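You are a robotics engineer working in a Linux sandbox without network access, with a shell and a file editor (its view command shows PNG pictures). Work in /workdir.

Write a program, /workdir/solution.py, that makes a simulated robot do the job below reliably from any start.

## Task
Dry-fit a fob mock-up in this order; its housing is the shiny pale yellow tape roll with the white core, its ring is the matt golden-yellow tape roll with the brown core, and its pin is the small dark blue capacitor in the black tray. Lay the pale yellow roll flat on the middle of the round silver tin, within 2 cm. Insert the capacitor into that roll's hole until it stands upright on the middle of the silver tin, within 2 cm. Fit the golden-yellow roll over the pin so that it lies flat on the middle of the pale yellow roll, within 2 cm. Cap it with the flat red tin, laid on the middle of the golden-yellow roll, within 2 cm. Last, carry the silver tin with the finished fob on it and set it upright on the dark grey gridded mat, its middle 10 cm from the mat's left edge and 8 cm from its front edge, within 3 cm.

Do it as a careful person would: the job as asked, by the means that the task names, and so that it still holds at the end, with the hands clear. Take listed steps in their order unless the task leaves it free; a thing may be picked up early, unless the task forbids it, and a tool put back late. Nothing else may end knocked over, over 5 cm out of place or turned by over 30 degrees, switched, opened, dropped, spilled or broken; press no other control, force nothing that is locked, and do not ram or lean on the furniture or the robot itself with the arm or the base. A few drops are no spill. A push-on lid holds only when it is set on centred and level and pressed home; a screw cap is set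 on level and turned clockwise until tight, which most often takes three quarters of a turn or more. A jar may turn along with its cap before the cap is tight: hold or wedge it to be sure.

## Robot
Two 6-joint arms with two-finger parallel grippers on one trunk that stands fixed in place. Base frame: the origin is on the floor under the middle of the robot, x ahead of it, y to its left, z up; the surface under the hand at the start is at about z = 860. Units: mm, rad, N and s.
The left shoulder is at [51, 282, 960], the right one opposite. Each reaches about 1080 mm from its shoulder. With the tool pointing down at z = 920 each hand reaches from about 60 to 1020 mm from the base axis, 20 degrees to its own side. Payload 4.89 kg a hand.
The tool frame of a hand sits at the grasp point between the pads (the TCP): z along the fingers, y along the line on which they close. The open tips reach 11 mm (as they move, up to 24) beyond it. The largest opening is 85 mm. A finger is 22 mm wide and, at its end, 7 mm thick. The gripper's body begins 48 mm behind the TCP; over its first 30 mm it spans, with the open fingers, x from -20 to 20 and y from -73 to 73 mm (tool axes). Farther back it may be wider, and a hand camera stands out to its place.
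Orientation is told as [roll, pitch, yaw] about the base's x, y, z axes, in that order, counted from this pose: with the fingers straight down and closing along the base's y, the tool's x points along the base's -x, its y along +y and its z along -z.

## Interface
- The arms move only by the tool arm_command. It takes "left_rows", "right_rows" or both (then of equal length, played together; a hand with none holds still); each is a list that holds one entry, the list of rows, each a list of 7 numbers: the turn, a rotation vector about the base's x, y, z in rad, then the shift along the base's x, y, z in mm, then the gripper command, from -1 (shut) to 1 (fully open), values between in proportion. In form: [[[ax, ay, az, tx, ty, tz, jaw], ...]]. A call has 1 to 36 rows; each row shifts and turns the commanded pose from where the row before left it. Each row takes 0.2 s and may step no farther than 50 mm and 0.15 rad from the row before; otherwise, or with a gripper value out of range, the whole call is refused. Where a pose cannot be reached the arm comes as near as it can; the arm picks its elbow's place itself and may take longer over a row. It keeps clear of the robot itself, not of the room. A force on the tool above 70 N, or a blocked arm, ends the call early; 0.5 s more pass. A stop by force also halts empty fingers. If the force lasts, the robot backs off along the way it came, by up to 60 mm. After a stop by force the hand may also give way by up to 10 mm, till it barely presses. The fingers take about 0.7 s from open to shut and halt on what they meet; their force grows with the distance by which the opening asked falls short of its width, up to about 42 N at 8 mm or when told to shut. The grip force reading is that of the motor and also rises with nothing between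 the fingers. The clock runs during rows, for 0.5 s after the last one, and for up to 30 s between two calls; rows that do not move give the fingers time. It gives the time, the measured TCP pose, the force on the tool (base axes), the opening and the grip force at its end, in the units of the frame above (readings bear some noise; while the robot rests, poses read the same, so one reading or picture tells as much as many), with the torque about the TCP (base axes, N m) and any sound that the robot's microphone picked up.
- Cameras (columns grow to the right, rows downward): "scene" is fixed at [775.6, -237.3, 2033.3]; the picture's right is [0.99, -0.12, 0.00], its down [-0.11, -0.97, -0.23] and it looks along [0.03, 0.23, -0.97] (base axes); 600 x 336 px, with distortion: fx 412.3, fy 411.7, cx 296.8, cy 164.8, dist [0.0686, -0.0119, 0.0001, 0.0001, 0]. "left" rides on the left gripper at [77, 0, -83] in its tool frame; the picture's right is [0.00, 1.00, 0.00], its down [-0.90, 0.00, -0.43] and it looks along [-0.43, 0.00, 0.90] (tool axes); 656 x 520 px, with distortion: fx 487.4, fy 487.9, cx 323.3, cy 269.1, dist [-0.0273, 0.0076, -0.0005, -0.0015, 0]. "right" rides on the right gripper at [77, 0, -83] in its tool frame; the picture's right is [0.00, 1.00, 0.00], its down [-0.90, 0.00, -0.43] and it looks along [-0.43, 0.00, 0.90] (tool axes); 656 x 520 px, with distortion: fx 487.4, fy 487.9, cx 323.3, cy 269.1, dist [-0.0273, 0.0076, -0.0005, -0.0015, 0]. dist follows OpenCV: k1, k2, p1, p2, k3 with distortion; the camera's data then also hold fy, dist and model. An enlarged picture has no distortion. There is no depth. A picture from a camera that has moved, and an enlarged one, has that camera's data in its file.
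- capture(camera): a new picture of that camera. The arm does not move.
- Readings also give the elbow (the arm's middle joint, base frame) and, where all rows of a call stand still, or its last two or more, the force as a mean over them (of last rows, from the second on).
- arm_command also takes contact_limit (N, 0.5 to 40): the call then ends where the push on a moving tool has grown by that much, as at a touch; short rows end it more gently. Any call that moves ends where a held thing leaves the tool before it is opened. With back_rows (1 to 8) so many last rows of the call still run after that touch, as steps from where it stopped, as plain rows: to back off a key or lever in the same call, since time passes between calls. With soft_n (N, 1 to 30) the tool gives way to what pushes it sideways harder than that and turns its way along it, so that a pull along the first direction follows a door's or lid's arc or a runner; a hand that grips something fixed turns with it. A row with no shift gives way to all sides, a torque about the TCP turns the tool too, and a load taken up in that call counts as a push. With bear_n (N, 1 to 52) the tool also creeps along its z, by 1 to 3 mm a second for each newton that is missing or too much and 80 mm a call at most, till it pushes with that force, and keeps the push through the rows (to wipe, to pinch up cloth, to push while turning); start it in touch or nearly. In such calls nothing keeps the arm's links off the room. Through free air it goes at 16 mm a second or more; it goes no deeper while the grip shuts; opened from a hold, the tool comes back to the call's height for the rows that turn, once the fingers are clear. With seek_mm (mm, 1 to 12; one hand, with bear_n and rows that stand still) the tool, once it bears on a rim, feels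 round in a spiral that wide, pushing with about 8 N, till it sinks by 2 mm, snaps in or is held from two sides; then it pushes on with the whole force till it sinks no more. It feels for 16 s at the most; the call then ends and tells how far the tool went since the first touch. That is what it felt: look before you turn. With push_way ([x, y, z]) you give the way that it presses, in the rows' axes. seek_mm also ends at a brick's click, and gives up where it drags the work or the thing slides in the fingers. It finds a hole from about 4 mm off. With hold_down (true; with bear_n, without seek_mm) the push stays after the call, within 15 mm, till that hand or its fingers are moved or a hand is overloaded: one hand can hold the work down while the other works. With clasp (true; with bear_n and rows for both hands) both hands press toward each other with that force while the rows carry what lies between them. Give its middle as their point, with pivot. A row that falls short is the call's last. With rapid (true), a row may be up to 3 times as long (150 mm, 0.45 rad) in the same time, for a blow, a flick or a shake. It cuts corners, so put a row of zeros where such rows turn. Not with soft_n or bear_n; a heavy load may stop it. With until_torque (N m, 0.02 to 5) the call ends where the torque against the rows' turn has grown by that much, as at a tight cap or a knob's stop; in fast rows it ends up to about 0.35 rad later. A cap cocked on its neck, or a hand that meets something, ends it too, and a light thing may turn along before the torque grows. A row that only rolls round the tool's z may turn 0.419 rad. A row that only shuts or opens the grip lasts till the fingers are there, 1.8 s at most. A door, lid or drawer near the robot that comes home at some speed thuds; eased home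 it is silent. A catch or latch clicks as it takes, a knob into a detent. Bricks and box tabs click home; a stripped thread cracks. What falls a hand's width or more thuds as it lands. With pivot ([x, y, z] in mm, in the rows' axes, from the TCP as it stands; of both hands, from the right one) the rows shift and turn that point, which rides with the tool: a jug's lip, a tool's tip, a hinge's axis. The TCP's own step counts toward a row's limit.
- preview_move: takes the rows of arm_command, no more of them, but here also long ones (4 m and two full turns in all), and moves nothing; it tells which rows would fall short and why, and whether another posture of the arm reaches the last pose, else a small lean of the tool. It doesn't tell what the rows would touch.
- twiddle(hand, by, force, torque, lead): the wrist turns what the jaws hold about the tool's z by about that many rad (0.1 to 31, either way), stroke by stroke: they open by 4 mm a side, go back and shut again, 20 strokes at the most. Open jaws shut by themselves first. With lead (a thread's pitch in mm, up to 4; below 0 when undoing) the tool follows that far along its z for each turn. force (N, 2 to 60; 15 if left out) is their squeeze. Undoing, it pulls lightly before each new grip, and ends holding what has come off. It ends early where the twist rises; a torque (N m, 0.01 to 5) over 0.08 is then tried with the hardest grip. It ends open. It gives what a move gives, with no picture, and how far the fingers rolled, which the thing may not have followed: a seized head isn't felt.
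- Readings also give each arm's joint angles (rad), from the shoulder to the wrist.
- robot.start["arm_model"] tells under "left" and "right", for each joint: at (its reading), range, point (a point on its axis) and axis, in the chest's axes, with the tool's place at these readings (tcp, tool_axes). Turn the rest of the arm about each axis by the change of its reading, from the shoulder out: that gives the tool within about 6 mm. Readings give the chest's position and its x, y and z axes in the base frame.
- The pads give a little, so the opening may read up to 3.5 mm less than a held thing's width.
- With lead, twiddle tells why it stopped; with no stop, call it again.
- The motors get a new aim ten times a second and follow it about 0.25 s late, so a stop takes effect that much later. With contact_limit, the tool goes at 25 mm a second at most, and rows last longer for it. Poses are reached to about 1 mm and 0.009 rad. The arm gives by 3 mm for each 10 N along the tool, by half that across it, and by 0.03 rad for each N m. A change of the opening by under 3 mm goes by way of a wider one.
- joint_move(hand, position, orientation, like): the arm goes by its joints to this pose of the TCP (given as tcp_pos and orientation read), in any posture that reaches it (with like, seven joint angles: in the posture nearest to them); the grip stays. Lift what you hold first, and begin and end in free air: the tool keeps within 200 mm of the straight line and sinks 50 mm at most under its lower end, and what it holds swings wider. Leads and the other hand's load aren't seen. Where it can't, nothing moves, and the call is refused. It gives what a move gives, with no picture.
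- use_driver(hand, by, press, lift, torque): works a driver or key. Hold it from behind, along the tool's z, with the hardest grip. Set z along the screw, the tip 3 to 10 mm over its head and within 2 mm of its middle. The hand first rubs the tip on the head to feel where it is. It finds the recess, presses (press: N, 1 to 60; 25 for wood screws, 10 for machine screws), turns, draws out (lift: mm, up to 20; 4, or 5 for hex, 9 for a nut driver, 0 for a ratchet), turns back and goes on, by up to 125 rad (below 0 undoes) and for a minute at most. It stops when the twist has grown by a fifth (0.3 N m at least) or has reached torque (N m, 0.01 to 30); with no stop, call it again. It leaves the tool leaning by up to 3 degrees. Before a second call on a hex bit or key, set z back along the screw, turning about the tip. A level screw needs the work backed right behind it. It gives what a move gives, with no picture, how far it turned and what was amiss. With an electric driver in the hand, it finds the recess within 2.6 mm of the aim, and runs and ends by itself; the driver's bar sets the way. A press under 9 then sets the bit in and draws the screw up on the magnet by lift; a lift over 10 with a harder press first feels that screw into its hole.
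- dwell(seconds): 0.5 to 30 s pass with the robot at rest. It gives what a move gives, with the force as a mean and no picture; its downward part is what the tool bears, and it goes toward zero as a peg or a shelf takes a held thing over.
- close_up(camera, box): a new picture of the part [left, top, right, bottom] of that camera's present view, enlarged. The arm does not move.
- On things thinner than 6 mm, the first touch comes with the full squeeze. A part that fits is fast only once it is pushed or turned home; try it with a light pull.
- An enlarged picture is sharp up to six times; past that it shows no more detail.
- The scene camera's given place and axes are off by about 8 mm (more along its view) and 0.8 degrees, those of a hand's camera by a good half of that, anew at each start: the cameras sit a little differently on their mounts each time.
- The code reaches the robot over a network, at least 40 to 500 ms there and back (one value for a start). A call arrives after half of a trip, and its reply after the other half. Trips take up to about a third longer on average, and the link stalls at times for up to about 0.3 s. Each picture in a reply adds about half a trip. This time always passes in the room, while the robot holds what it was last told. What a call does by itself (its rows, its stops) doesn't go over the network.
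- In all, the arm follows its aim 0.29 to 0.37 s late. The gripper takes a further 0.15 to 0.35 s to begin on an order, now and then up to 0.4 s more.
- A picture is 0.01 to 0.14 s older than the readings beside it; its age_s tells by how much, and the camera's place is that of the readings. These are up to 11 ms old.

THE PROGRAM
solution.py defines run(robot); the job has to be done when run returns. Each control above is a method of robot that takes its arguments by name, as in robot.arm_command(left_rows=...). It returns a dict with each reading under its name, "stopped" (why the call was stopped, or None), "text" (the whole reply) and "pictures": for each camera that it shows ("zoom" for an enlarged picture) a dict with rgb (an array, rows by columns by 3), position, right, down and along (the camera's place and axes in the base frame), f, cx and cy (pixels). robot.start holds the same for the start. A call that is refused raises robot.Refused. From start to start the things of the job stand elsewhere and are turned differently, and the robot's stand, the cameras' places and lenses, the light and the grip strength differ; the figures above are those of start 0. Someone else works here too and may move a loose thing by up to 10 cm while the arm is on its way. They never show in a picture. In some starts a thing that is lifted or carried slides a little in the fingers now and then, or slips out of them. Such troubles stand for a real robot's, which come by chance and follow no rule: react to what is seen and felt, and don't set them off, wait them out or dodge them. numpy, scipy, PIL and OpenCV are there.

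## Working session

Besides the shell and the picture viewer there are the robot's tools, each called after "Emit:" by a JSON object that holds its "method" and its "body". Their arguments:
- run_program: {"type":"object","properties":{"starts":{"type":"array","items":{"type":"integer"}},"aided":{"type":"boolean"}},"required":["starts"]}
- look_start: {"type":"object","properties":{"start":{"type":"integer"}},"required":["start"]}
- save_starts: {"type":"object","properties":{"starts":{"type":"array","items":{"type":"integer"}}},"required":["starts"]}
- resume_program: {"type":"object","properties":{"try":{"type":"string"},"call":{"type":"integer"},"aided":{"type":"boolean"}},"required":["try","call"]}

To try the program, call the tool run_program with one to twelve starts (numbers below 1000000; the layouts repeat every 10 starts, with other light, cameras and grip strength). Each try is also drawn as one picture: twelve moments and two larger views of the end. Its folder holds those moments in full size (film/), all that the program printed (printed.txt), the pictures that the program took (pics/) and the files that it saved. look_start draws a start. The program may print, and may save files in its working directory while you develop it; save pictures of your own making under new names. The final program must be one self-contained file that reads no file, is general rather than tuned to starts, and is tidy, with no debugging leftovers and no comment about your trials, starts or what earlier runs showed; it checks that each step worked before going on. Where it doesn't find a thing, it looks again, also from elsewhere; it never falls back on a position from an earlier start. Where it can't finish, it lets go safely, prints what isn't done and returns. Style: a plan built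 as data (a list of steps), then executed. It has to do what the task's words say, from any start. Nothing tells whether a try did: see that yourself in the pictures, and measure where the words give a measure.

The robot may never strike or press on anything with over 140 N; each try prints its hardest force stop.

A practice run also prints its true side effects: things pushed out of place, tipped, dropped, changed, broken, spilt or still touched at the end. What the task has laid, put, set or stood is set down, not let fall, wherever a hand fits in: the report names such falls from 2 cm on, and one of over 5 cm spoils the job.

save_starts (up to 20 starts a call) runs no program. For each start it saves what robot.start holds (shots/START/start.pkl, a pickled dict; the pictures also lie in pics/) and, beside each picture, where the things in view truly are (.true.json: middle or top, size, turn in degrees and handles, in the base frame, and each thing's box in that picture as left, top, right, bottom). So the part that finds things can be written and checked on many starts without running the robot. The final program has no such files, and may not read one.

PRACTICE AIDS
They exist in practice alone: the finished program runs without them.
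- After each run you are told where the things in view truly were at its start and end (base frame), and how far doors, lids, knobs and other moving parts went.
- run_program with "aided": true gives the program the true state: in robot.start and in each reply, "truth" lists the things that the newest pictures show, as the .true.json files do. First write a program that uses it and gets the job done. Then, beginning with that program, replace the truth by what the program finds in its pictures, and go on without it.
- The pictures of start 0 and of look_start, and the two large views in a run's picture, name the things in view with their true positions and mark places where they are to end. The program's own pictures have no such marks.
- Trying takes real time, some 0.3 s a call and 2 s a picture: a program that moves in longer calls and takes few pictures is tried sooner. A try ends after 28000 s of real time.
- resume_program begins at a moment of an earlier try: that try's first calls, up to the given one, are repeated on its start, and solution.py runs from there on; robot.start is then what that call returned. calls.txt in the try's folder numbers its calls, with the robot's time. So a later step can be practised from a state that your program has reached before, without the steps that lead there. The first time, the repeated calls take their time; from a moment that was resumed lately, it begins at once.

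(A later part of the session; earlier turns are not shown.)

View /tmp/a.png

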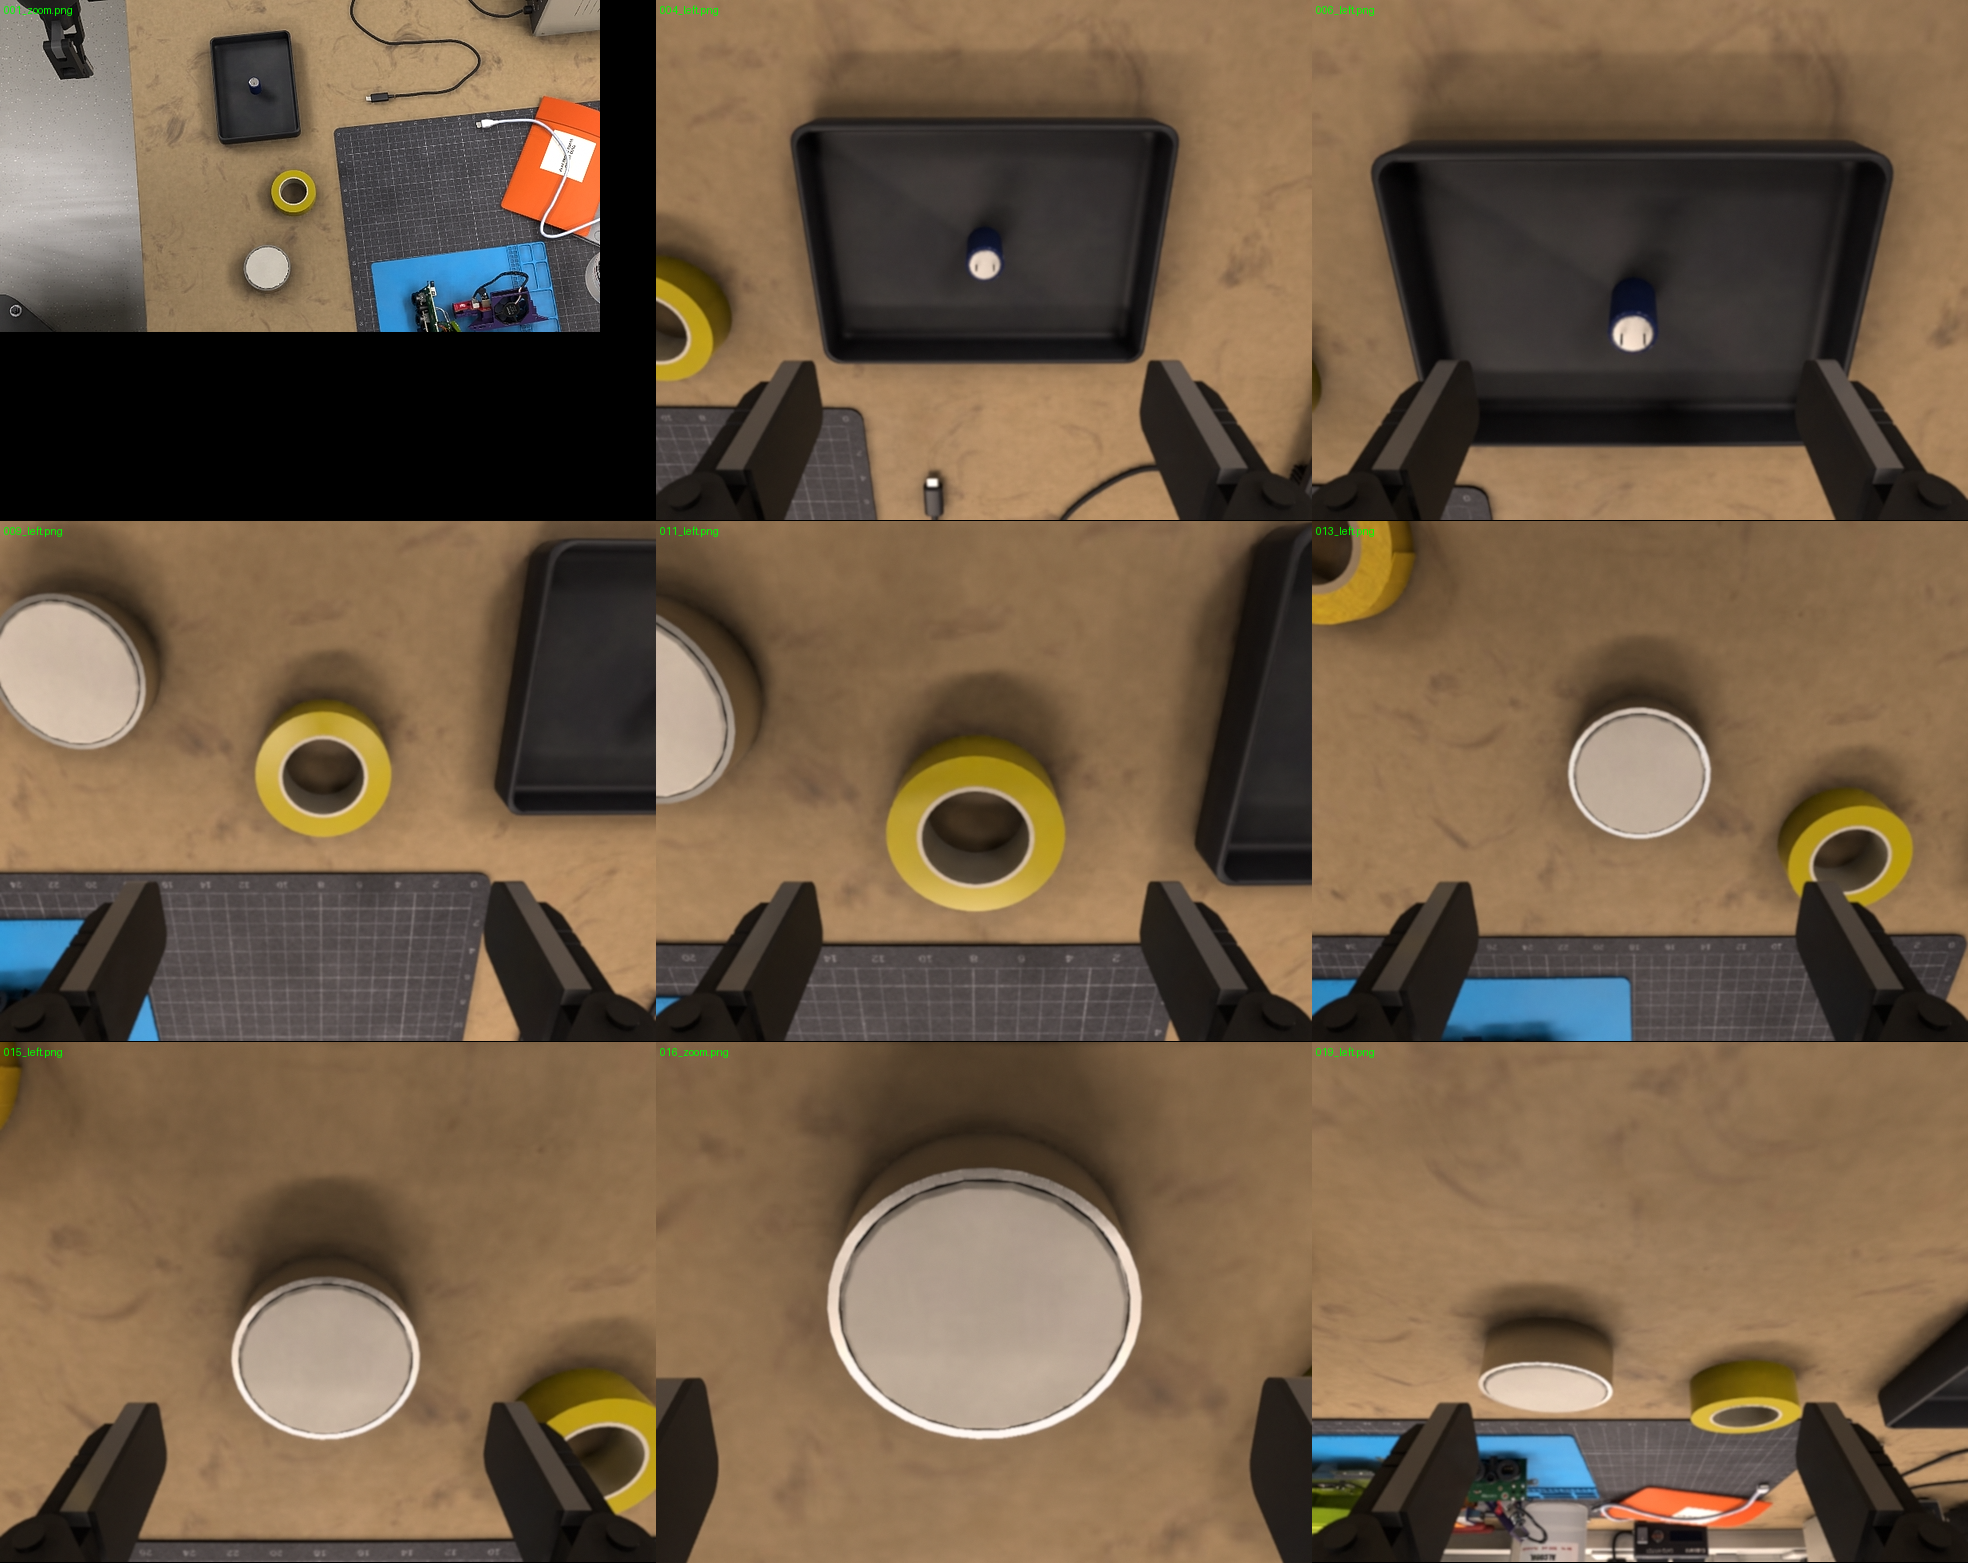

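View /tmp/b.png

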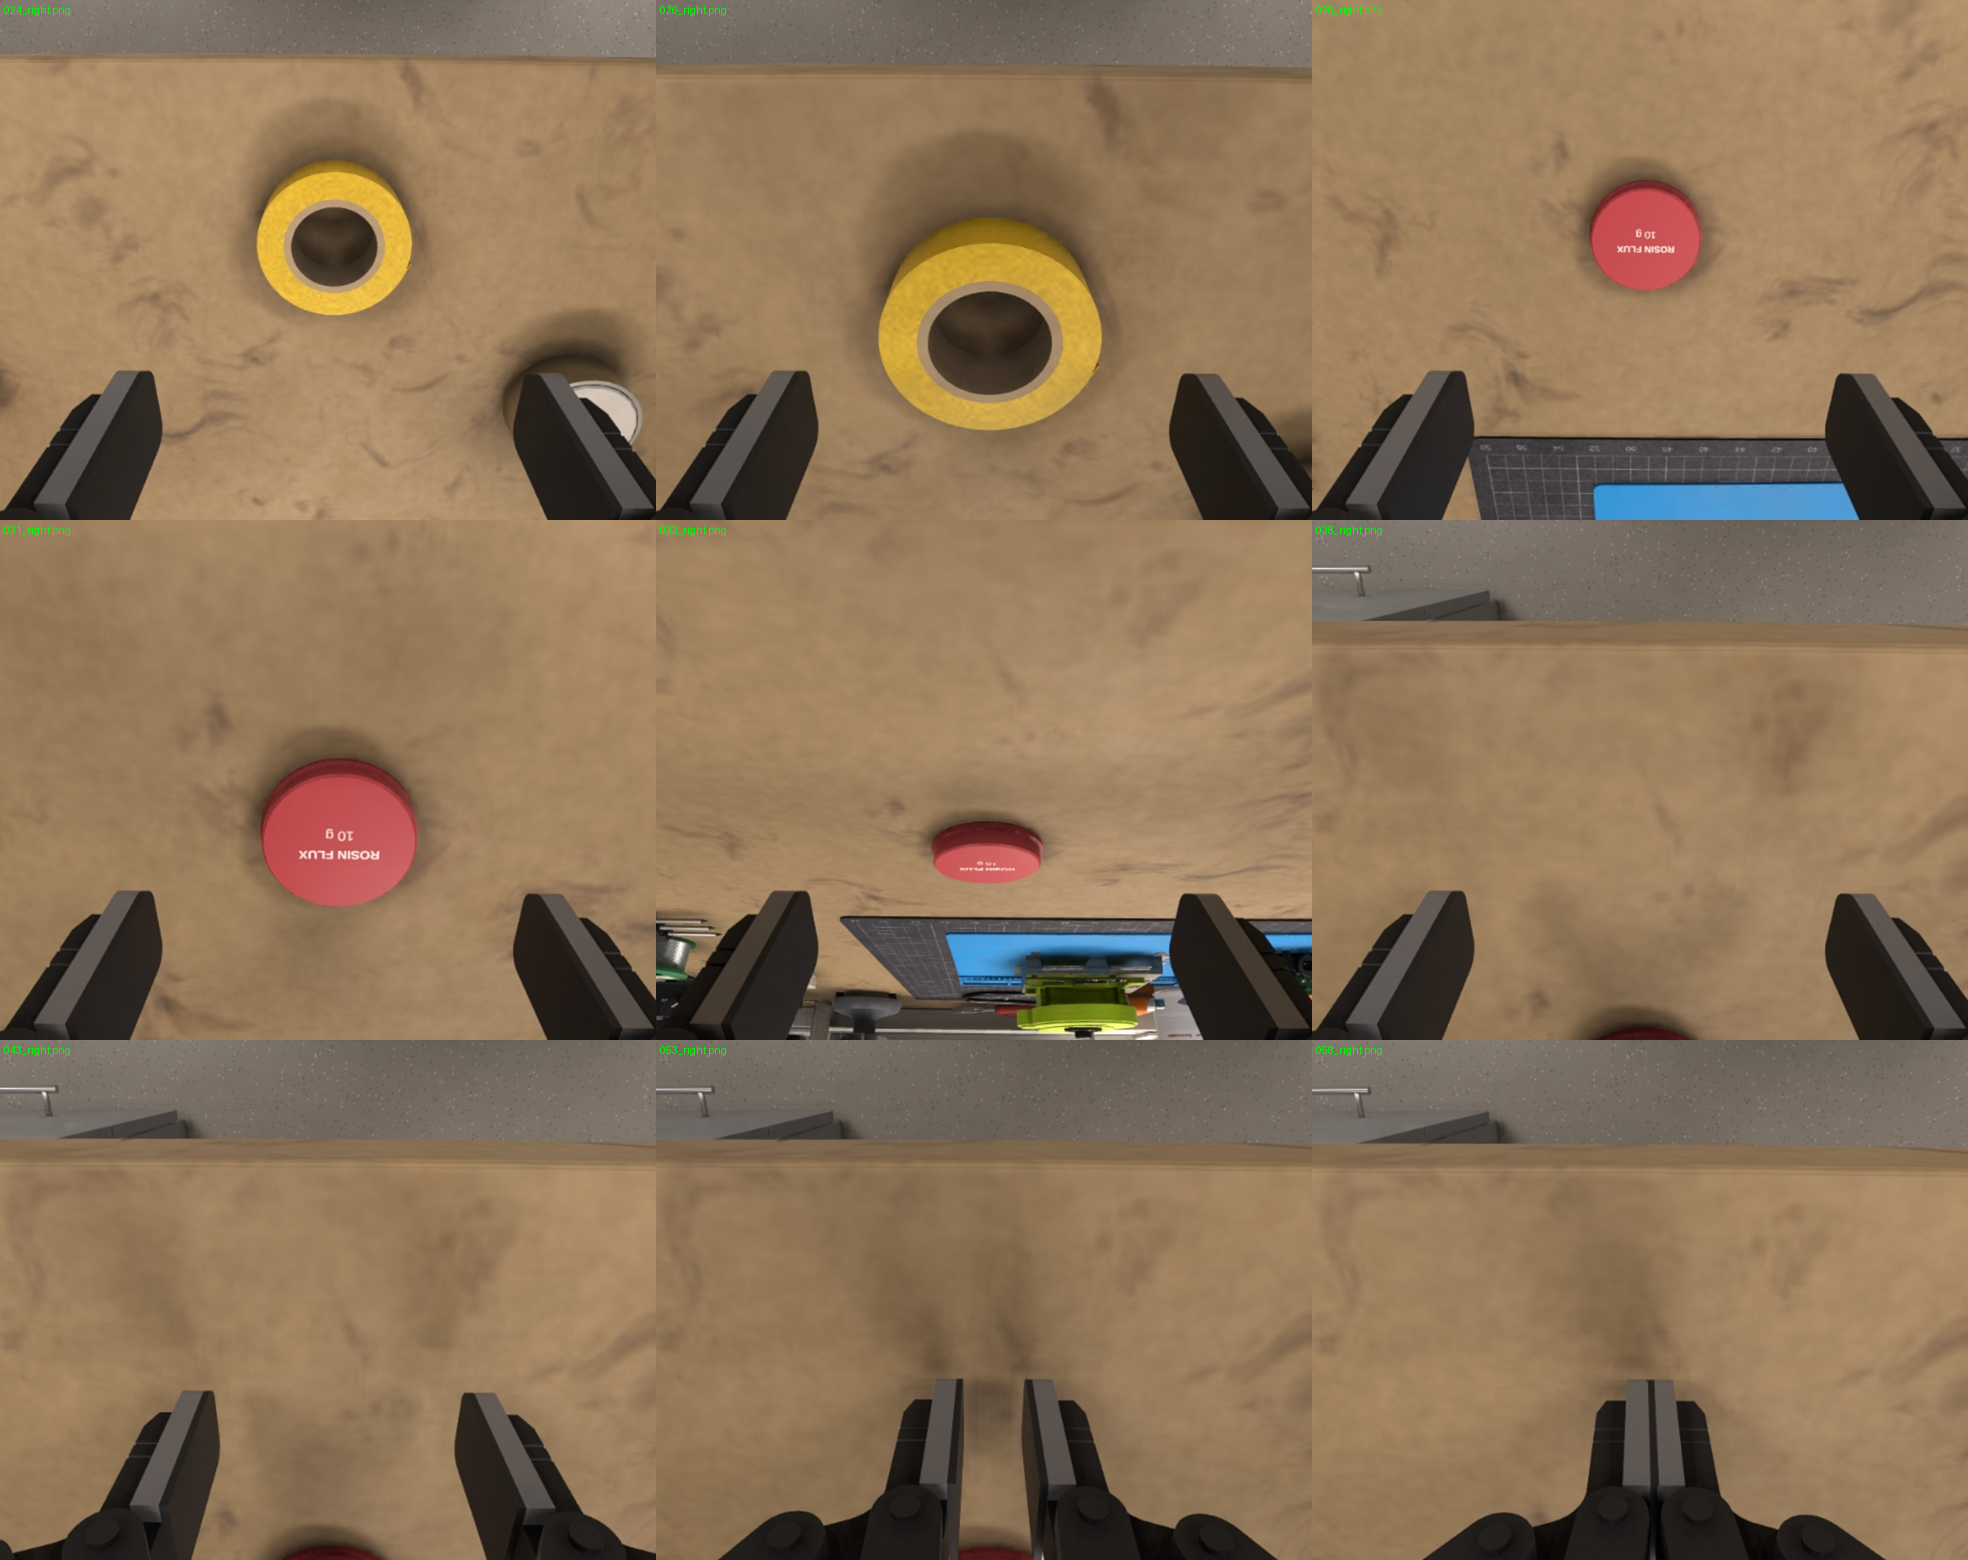

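```bash
cd /workdir; cat > dev/meas.py <<'EOF'
import pickle, numpy as np, cv2
from scipy.optimize import least_squares
from scipy.spatial.transform import Rotation as Ro
from scipy.ndimage import map_coordinates
from PIL import Image
S=pickle.load(open('runs/002_start0/shots.pkl','rb'))
P=[list(s['pictures'].values())[0] for s in S]
def proj(p,X,c=np.zeros(6)):
    R=np.array([p['right'],p['down'],p['along']]); 
    q=Ro.from_rotvec(c[3:]).apply((X-p['position'])@R.T-c[:3])
    x,y=q[:,0]/q[:,2],q[:,1]/q[:,2]
    k1,k2,p1,p2,k3=p.get('dist',np.zeros(5)); r2=x*x+y*y; g=1+k1*r2+k2*r2*r2
    return np.c_[p['f']*(x*g+2*p1*x*y+p2*(r2+2*x*x))+p['cx'],p.get('fy',p['f'])*(y*g+p1*(r2+2*y*y)+2*p2*x*y)+p['cy']]
def edges(p,c,r,cal,w=5,sign=0,ch=2):
    a=np.linspace(0,2*np.pi,72,endpoint=False); rr=np.arange(r-w,r+w,.1)
    X=np.stack([c[0]+np.outer(np.cos(a),rr),c[1]+np.outer(np.sin(a),rr),np.full((72,len(rr)),c[2])],-1)
    uv=proj(p,X.reshape(-1,3),cal)
    v=map_coordinates(p['rgb'][...,ch].astype(float),[uv[:,1],uv[:,0]],order=3).reshape(72,-1)
    g=np.gradient(v,axis=1)*sign
    i=g.argmax(1)
    return uv.reshape(72,-1,2)[np.arange(72),i]
def back(p,uv,z,c):
    K=np.array([[p['f'],0,p['cx']],[0,p.get('fy',p['f']),p['cy']],[0,0,1]])
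    n=cv2.undistortPoints(uv.reshape(-1,1,2).astype(float),K,p.get('dist',np.zeros(5))).reshape(-1,2)
    R=np.array([p['right'],p['down'],p['along']])
    d=Ro.from_rotvec(c[3:]).inv().apply(np.c_[n,np.ones(len(n))])@R; o=p['position']+c[:3]@R
    return o+d*((z-o[2])/d[:,2])[:,None]
cal=np.zeros(6)
obs=[(4,(757,125,880),19,0),(5,(757,125,880),19,0),(6,(713,26,883),29.5,1),(7,(713,26,883),29.5,1),(8,(713,26,883),29.5,1),(9,(713,26,883),29.5,1)]
for w in (4,2,1):
    E=[edges(P[i],c,r,cal,w,-1) for i,c,r,k in obs]
    def res(x): return np.concatenate([np.linalg.norm(back(P[i],e,c[2],x[:6])[:,:2]-c[:2],axis=1)-x[6+k] for (i,c,r,k),e in zip(obs,E)])
    o=least_squares(res,np.r_[cal,19,29.5],loss='cauchy',f_scale=.3); cal=o.x[:6]; print(o.x.round(4),np.median(abs(o.fun)))
print('cap top')
for z in (882,884,886,888,890,892):
    print(z,back(P[2],np.array([[984.3-656,264.]]),z,cal),back(P[3],np.array([[1632.5-1312,332.5]]),z,cal))
def rect(p,c,half,res,cal):
    g=np.arange(-half,half,res); X=np.stack([c[0]+g[:,None]+0*g,c[1]+g+0*g[:,None],c[2]+0*g+0*g[:,None]],-1)
    uv=proj(p,X.reshape(-1,3),cal).reshape(len(g),len(g),2).astype(np.float32)
    return cv2.remap(p['rgb'],uv[...,0],uv[...,1],cv2.INTER_CUBIC)
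im=cv2.resize(P[3]['rgb'][250:380,256:386],None,fx=6,fy=6,interpolation=cv2.INTER_CUBIC); im=(255*(im/255)**.6).astype(np.uint8)
a=np.linspace(0,2*np.pi,60)
for z in (864,884,889):
    uv=proj(P[3],np.c_[720+7.5*np.cos(a),280+7.5*np.sin(a),z+0*a],cal)
    for u in uv: cv2.circle(im,(int((u[0]-256+.5)*6),int((u[1]-250+.5)*6)),1,(255,0,0) if z!=884 else (0,255,0))
r=rect(P[5],(757,125,880),39,.1,cal)
for rr in (170,190,290): cv2.circle(r,(390,390),rr,(255,0,0))
Image.fromarray(np.hstack([im,r])).save('/tmp/a.png')
EOF
python3 dev/meas.py
```

```text
[-1.37690e+00 -1.97560e+00 -1.59193e+01 -1.90000e-03 -7.80000e-03
  1.01000e-02  1.96481e+01  3.08246e+01] 0.16835482111467215
[-1.42290e+00 -1.92290e+00 -1.58551e+01 -2.30000e-03 -8.10000e-03
  1.07000e-02  1.96654e+01  3.08144e+01] 0.15526382715359688
[-1.48350e+00 -2.16780e+00 -1.60004e+01 -1.50000e-03 -8.40000e-03
  1.16000e-02  1.96901e+01  3.04073e+01] 0.08004731193090464
cap top
882 [[723.22023069 280.24029541 882.        ]] [[724.81140892 279.81963578 882.        ]]
884 [[722.30375547 280.20291217 884.        ]] [[723.52697875 279.81272598 884.        ]]
886 [[721.38728025 280.16552894 886.        ]] [[722.24254858 279.80581618 886.        ]]
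888 [[720.47080503 280.12814571 888.        ]] [[720.95811842 279.79890637 888.        ]]
890 [[719.55432981 280.09076248 890.        ]] [[719.67368825 279.79199657 890.        ]]
892 [[718.63785459 280.05337924 892.        ]] [[718.38925808 279.78508677 892.        ]]
```

View /tmp/a.png

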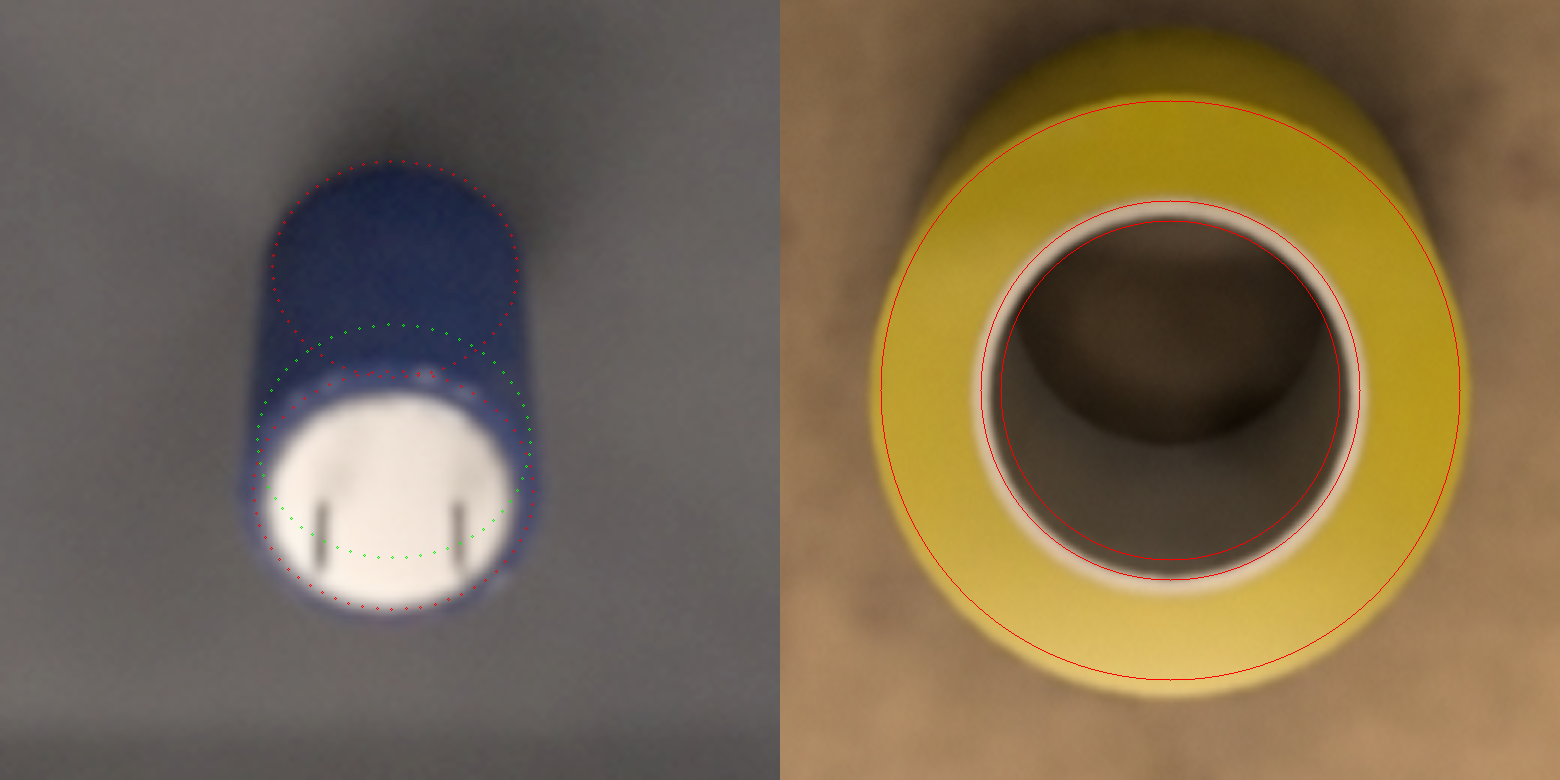

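```bash
cd /workdir; cat > solution.py <<'EOF'
import numpy as np, pickle, time
from scipy.spatial.transform import Rotation as Ro
R0=np.diag([-1.,1,-1])
Z=860.
N=dict(pale='heat tape roll',silver='alcohol pad tin',pin='capacitor',gold='insulating tape',red='flux tin',lid='flux tin lid',mat='gridded bench mat',tray='antistatic tray')
def tip(w): return np.interp(w,[0,15,30,48,60,72,85],[24.1,24.2,23.5,21.3,18.9,15.6,10.9])
def ori(yaw=0,pitch=0): return Ro.from_euler('xyz',[0,pitch,yaw])
def fk(m,q):
    R=np.eye(3); t=np.zeros(3); pts=[]; ax=[]
    for a,p,d in zip(np.array(m['axis']),np.array(m['point']),q-np.array(m['at'])):
        pts.append(R@p+t); ax.append(R@a)
        r=Ro.from_rotvec(a*d).as_matrix(); t=t+R@(p-r@p); R=R@r
    return R@m['tcp']+t,R@np.array(m['tool_axes']).T,np.array(pts),np.array(ax)
def run(robot):
    st={'r':robot.start}; T={}; log=[]; last={}
    cmd={h:(np.array(robot.start[h+'_tcp_pos']),Ro.from_euler('xyz',robot.start[h+'_orientation'])) for h in ('left','right')}
    jaw={'left':1,'right':1}
    def note(r):
        for t in r.get('truth',[]):
            for k,n in N.items():
                if t['name']==n:
                    T[k]=t; v=(t['centre'],t['tilt'],t['yaw'])
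                    if last.get(k)!=v: print('      truth',k,*v); last[k]=v
    note(robot.start)
    def go(h,p,R=None,step=45,still=0,**k):
        p0,r0=cmd[h]; R=r0 if R is None else R; p=np.array(p,float); d=p-p0; w=(R*r0.inv()).as_rotvec()
        n=int(max(1,np.ceil(np.linalg.norm(d)/step),np.ceil(np.linalg.norm(w)/.14))); n=min(n,36-still)
        r=robot.arm_command(**{h+'_rows':[[list(w/n)+list(d/n)+[jaw[h]]]*n+[[0]*6+[jaw[h]]]*still]},**k)
        st['r']=r; m=np.array(r[h+'_tcp_pos'])
        cmd[h]=(p,R)
        if r['stopped']:
            u=np.clip((m-p0)@d/max(d@d,1e-6),0,1); cmd[h]=(p0+u*d,Ro.from_rotvec(w*u)*r0)
        extra=r['text'].split('chest axes')[1].split('\n')[1:]
        print(r['clock'],h,np.round(p,1),'err',np.round(m-p,1),r[h+'_orientation'],'w',r[h+'_gripper_width'],r[h+'_grasp_force'],'F',r[h+'_wrist_force'],r['stopped'],extra)
        note(r)
        return r
    def grip(h,w):
        jaw[h]=w/42.5-1; return go(h,cmd[h][0])[h+'_gripper_width']
    def cap(c,tag):
        r=robot.capture(camera=c); note(r)
        log.append(dict(tag=tag,cam=c,pic=r['pictures'][c],truth=dict(T),read={k:v for k,v in st['r'].items() if k not in('pictures','truth','text')}))
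    def park(h):
        p=cmd[h][0]
        if p[2]<1000: go(h,[p[0]-20,p[1],1000])
        go(h,[430,400 if h=='left' else -400,1100],ori())
    def C(k): return np.array(T[k]['centre'])
    S={'left':np.array([60,420]),'right':np.array([60,-420])}
    park('left'); park('right'); cap('scene','survey')
    active=None
    for k,D,g,base in (('pale',58,4,883),('pin',15,18,883),('gold',62,4,903),('red',48,1.2,922)):
        for attempt in range(3):
            print('=====',k,attempt)
            cap('scene','before '+k)
            if T[k]['tilt']>20: print('TILTED'); break
            h=min(S,key=lambda h:max(np.linalg.norm(C(k)[:2]-S[h]),np.linalg.norm(C('silver')[:2]-S[h])))
            if active and active!=h: park(active)
            active=h
            c=C(k); yaw=0
            others=[C(o)[:2] for o in ('pale','gold','red','silver') if o!=k]
            yaw=max(np.radians([0,-30,30,-60,60,90]),key=lambda a:min(60,min(np.linalg.norm(c[:2]+s*50*np.array([-np.sin(a),np.cos(a)])-o) for o in others for s in(1,-1))))
            jaw[h]=min(85,D+25)/42.5-1
            go(h,[c[0]-15,c[1],985],ori(yaw)); cap(h,'high '+k)
            for _ in range(3):
                c=C(k); foot=T[k]['foot_top_z'][0]
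                go(h,[c[0],c[1],foot+65]); cap(h,'hover '+k)
                if np.linalg.norm(C(k)-c)>3: continue
                z=foot+g+tip(D)
                go(h,[c[0],c[1],z],step=5,contact_limit=8); cap(h,'around '+k)
                if np.linalg.norm(C(k)-c)<3: break
                go(h,[c[0],c[1],foot+65])
            w=grip(h,0); cap(h,'gripped '+k)
            zc=max(base+15,900)+g+tip(D)
            r=go(h,[c[0],c[1],900+g+tip(D)],step=12); cap(h,'lifted '+k)
            s=C('silver')
            if not r['stopped']:
                u=(c-s)[:2]; u=u/np.linalg.norm(u)*75
                r=go(h,[s[0]+u[0],s[1]+u[1],900+g+tip(D)],step=25)
            if not r['stopped']: r=go(h,[s[0]+u[0],s[1]+u[1],zc],step=20)
            if not r['stopped']: r=go(h,[s[0],s[1],zc],step=20)
            cap(h,'over '+k)
            if r['stopped'] or r[h+'_gripper_width']<D-6:
                print('LOST'); grip(h,85); go(h,[*cmd[h][0][:2],985]); cap(h,'lost '+k); continue
            p=cmd[h][0]+np.r_[(C('silver')-C(k))[:2],0]
            go(h,p)
            go(h,[p[0],p[1],base+g+tip(D)-5],step=2,contact_limit=3); cap(h,'down '+k)
            grip(h,min(85,D+(5 if k=='pin' else 16)))
            go(h,[p[0],p[1],base+75],step=15); jaw[h]=1; go(h,cmd[h][0]); cap(h,'placed '+k)
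            break
    print('===== carry')
    if active!='left': park(active)
    h='left'; cap('scene','before carry'); s=C('silver'); th=np.radians(55); yaw=np.radians(100); R=ori(yaw,th)
    zt=R.apply([0,0,-1]); hd=np.r_[zt[:2]/np.linalg.norm(zt[:2]),0]
    def tcp(xy,foot): return np.r_[xy,foot+2+11*np.sin(th)]+hd*9-zt*tip(59)
    jaw[h]=1
    go(h,tcp(s[:2],Z)+[0,0,150],R); cap(h,'tilt high')
    s=C('silver'); go(h,tcp(s[:2],Z)+[0,0,85]); cap(h,'tilt hover')
    go(h,tcp(s[:2],Z),step=5,contact_limit=6); cap(h,'tilt around'); print(st['r']['text'])
    grip(h,68); grip(h,0); cap(h,'tilt gripped')
    go(h,tcp(s[:2],Z+18),step=5)
    goal=C('mat')[:2]+[-145,200]
    r=go(h,tcp([goal[0]-110,goal[1]-10],Z+18),step=15)
    if not r['stopped']: r=go(h,tcp(goal,Z+18),step=15)
    cap(h,'tilt over'); print(st['r']['text'])
    if not r['stopped']: go(h,tcp(goal,Z-2),step=2,contact_limit=4)
    grip(h,85); go(h,cmd[h][0]+[0,0,100],step=12); cap(h,'tilt done')
    park(h); cap('scene','end')
    import cv2
    for l in log: l['pic']=dict(l['pic'],rgb=None)
    pickle.dump(log,open('log.pkl','wb'))
EOF
```

```text
(no output)
```

Emit:
{"method": "run_program", "body": {"starts": [0,7], "aided": true}}

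```text
start 0: the program ran to its end; ended at 153 s after 116 calls; force stops 0; side effects: flux tin was dropped, not set down; picture: runs/003_start0/film.png
truly, at the start (base frame, mm): heat tape roll middle [757.0, 125.0, 870.0], turned -82.0 degrees; alcohol pad tin middle [713.0, 26.0, 871.0], turned -83.0 degrees; capacitor middle [720.0, 280.0, 879.0], turned -90.0 degrees; insulating tape middle [620.0, -93.0, 869.0], turned 167.0 degrees; flux tin middle [700.0, -290.0, 864.0], turned -90.0 degrees; gridded bench mat middle [1044.0, -87.0, 861.0], turned -90.0 degrees; flux tin lid middle [700.0, -290.0, 867.0], turned -90.0 degrees; antistatic tray middle [720.0, 280.0, 871.0], turned -90.0 degrees; supply lead plug middle [888.0, 250.0, 863.0], turned -90.0 degrees; antistatic brush middle [840.0, 470.0, 868.0], turned 0.0 degrees; card loader board middle [940.0, -213.0, 882.0], turned -88.0 degrees
truly, at the end (base frame, mm): heat tape roll middle [706.0, -40.0, 870.0], turned -79.0 degrees; alcohol pad tin middle [900.0, 113.0, 873.0], turned -82.0 degrees; capacitor middle [901.0, 110.0, 900.0], turned -88.0 degrees; insulating tape middle [902.0, 102.0, 894.0], turned 166.0 degrees; gridded bench mat middle [1044.0, -87.0, 861.0], turned -90.0 degrees; antistatic tray middle [720.0, 280.0, 871.0], turned -90.0 degrees; cleaning cloth middle [669.0, 618.0, 861.0], its own corners [[582.0, 693.0, 861.0], [594.0, 536.0, 861.0], [750.0, 545.0, 861.0], [739.0, 702.0, 861.0]], 100% lying open
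truly, parts that move: reset lever turns from 0 (shut) to 22 (open) degrees: -0 at the start, -0 to -0 on the way, -0 at the end; fan rotor turns from 0 (shut) to 360 (open) degrees: 0 at the start, 0 to 0 on the way, 0 at the end; disc hub turns from 0 (shut) to 360 (open) degrees: -0 at the start, -0 to -0 on the way, -0 at the end; fan push switch slides from 0 (shut) to 3 (open) mm: -0 at the start, -0 to -0 on the way, -0 at the end
, 1.747] w 60.5 37.6 F [0.0, -0.2, -0.8] None []
      truth silver [791.0, 103.0, 886.0] 0 -82.0
      truth pin [792.0, 100.0, 913.0] 0 -88.0
      truth gold [792.0, 93.0, 911.0] 2 166.0
140.3 left [897.8 119.5 900. ] err [ 1.3  1.4 -0.3] [0.002, 0.954, 1.749] w 60.5 37.9 F [0.1, -0.1, -1.6] None []
      truth silver [901.0, 113.0, 886.0] 0 -82.0
      truth pin [901.0, 110.0, 913.0] 0 -88.0
      truth gold [902.0, 103.0, 911.0] 2 166.0
      truth silver [901.0, 113.0, 887.0] 0 -82.0
      truth pin [901.0, 110.0, 914.0] 0 -88.0
clock: 140.3
left_tcp_pos: [899.1, 120.9, 899.7]
left_orientation: [0.002, 0.954, 1.749]
left_wrist_force: [0.1, -0.1, -1.6]
left_wrist_torque: [0.03, 0.01, 0.03]
left_gripper_width: 60.5
left_grasp_force: 37.9
left_joint angles: [-0.037, 0.977, 0.0, 1.063, 2.234, 0.628, 1.81]
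left_elbow: [409.9, 427.6, 1198.0]
right_tcp_pos: [431.0, -399.4, 1102.4]
right_orientation: [0.0, 0.0, 0.0]
right_wrist_force: [-0.4, 0.0, -0.8]
right_wrist_torque: [0.02, -0.01, 0.02]
right_gripper_width: 85.2
right_grasp_force: 0.1
right_joint angles: [-0.314, -0.349, 0.0, 1.958, 1.609, 1.571, -0.314]
right_elbow: [-75.2, -367.9, 1362.6]
left joints allow a turn about the tool's z of: [4.887, -1.222]
chest position: [0.1, 0.0, 959.8]
chest axes: [[1.0, 0.0, -0.0001], [0.0, 1.0, 0.0], [0.0001, 0.0, 1.0]]
143.2 left [897.8 119.5 880. ] err [0.5 1.2 6.5] [-0.002, 0.958, 1.745] w 59.9 37.3 F [0.0, -0.1, 0.9] stopped in row 10 (left hand): the force on the tool changed by as much as was asked; the commanded pose now lies on the row's line, as far along as the tool got ["stopped in row 10 (left hand): the force on the tool changed by as much as was asked; the commanded pose now lies on the row's line, as far along as the tool got"]
      truth silver [900.0, 113.0, 874.0] 0 -82.0
      truth pin [901.0, 110.0, 901.0] 0 -88.0
      truth gold [901.0, 103.0, 899.0] 3 167.0
144.9 left [897.8 119.5 886.5] err [0.5 1.3 0.1] [-0.002, 0.956, 1.745] w 85.1 0.0 F [-0.6, 0.7, -1.0] None []
      truth silver [900.0, 113.0, 873.0] 0 -82.0
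      truth pin [901.0, 110.0, 900.0] 0 -88.0
      truth gold [902.0, 102.0, 894.0] 0 166.0
147.6 left [897.8 119.5 986.5] err [-1.1  1.5 -0.4] [-0.002, 0.956, 1.745] w 85.1 0.1 F [-0.2, -0.2, 0.5] None []
148.9 left [ 877.8  119.5 1000. ] err [-1.2  0.7 -0.1] [-0.002, 0.958, 1.747] w 85.1 0.0 F [-0.2, -0.4, 0.4] None []
152.6 left [ 430.  400. 1100.] err [ 2.8  0.  -0.3] [-0.004, -0.002, 0.0] w 85.1 0.0 F [-1.3, 0.7, 0.4] None []

start 7: the program ran to its end; ended at 141 s after 118 calls; force stops 0; side effects: flux tin/cap was pushed out of place; flux tin/cap came off; picture: runs/003_start7/film.png
truly, at the start (base frame, mm): heat tape roll middle [661.0, -10.0, 870.0], turned 64.0 degrees; alcohol pad tin middle [774.0, -107.0, 871.0], turned 55.0 degrees; capacitor middle [770.0, 230.0, 879.0], turned -90.0 degrees; insulating tape middle [628.0, -211.0, 869.0], turned -74.0 degrees; flux tin middle [750.0, -340.0, 864.0], turned -90.0 degrees; gridded bench mat middle [1094.0, -137.0, 861.0], turned -90.0 degrees; antistatic tray middle [770.0, 230.0, 871.0], turned -90.0 degrees; flux tin lid middle [750.0, -340.0, 867.0], turned -90.0 degrees; supply lead plug middle [938.0, 200.0, 863.0], turned -90.0 degrees
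truly, at the end (base frame, mm): heat tape roll middle [755.0, -169.0, 870.0], turned 79.0 degrees; alcohol pad tin middle [783.0, -100.0, 871.0], turned 41.0 degrees; capacitor middle [793.0, -54.0, 868.0], turned -9.0 degrees; insulating tape middle [950.0, 63.0, 871.0], turned -72.0 degrees; flux tin middle [750.0, -338.0, 864.0], turned -90.0 degrees; gridded bench mat middle [1094.0, -137.0, 861.0], turned -90.0 degrees; cleaning cloth middle [718.0, 568.0, 861.0], its own corners [[632.0, 643.0, 861.0], [643.0, 486.0, 861.0], [800.0, 495.0, 861.0], [789.0, 652.0, 861.0]], 100% lying open; antistatic tray middle [770.0, 230.0, 871.0], turned -90.0 degrees
truly, parts that move: fan rotor turns from 0 (shut) to 360 (open) degrees: 0 at the start, 0 to 0 on the way, 0 at the end; disc hub turns from 0 (shut) to 360 (open) degrees: -0 at the start, -0 to -0 on the way, -0 at the end; reset lever turns from 0 (shut) to 22 (open) degrees: -0 at the start, -0 to -0 on the way, -0 at the end; fan push switch slides from 0 (shut) to 3 (open) mm: -0 at the start, -0 to -0 on the way, -0 at the end
.6 F [0.5, 0.3, 0.3] None []
      truth gold [775.0, -107.0, 893.0] 0 -74.0
124.2 left [ 772.8 -100.5  900. ] err [ 0.6  1.9 -1.5] [0.002, 0.958, 1.745] w 61.1 38.6 F [0.2, 0.1, 0.1] None []
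      truth silver [775.0, -107.0, 871.0] 0 55.0
      truth pin [775.0, -106.0, 898.0] 0 -90.0
      truth gold [775.0, -107.0, 911.0] 0 -74.0
127.3 left [837.8  59.5 900. ] err [ 1.   0.8 -2.1] [0.002, 0.958, 1.745] w 61.1 38.8 F [0.1, -0.2, -0.4] None []
      truth silver [783.0, -100.0, 871.0] 0 41.0
      truth pin [793.0, -54.0, 868.0] 90 -9.0
      truth gold [840.0, 52.0, 910.0] 0 -74.0
129.6 left [947.8  69.5 900. ] err [ 1.   0.7 -2.2] [0.0, 0.958, 1.745] w 61.1 38.2 F [0.6, -0.1, 0.0] None []
      truth gold [950.0, 62.0, 910.0] 0 -74.0
clock: 129.6
left_tcp_pos: [948.8, 70.2, 897.8]
left_orientation: [0.0, 0.958, 1.745]
left_wrist_force: [0.6, -0.1, 0.0]
left_wrist_torque: [-0.02, 0.01, -0.02]
left_gripper_width: 61.1
left_grasp_force: 38.2
left_joint angles: [0.024, 1.155, 0.0, 0.73, 2.159, 0.639, 1.906]
left_elbow: [447.7, 405.6, 1131.4]
right_tcp_pos: [424.0, -429.7, 1061.7]
right_orientation: [0.007, -0.012, 0.0]
right_wrist_force: [-0.2, 1.1, 0.3]
right_wrist_torque: [0.04, 0.01, 0.0]
right_gripper_width: 84.9
right_grasp_force: 0.1
right_joint angles: [-0.412, -0.368, 0.0, 2.077, 1.717, 1.56, -0.41]
right_elbow: [-73.8, -349.4, 1356.5]
left joints allow a turn about the tool's z of: [4.887, -1.047]
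chest position: [0.1, -0.1, 960.2]
chest axes: [[1.0, 0.0, -0.0001], [0.0, 1.0, 0.0], [0.0001, 0.0, 1.0]]
132.6 left [947.8  69.5 880. ] err [1.1 0.7 1.8] [0.0, 0.958, 1.744] w 61.1 38.9 F [0.3, 0.4, 1.3] stopped in row 10 (left hand): the force on the tool changed by as much as was asked; the commanded pose now lies on the row's line, as far along as the tool got ["stopped in row 10 (left hand): the force on the tool changed by as much as was asked; the commanded pose now lies on the row's line, as far along as the tool got"]
      truth gold [950.0, 62.0, 894.0] 0 -74.0
134.1 left [947.8  69.5 881.8] err [1.2 0.8 0. ] [0.0, 0.958, 1.744] w 85.0 0.1 F [-0.3, 0.2, -0.6] None []
      truth gold [950.0, 63.0, 871.0] 0 -72.0
136.6 left [947.8  69.5 981.8] err [ 2.2  1.  -1.5] [0.0, 0.958, 1.745] w 85.0 0.1 F [-0.6, 0.5, -0.6] None []
137.6 left [ 927.8   69.5 1000. ] err [ 2.2  0.8 -0.8] [0.0, 0.96, 1.745] w 84.6 0.0 F [0.3, 0.7, -0.8] None []
141.1 left [ 430.  400. 1100.] err [ 1.2  0.1 -0.4] [-0.005, -0.005, 0.0] w 85.4 0.1 F [-0.7, -0.2, -1.0] None []
```

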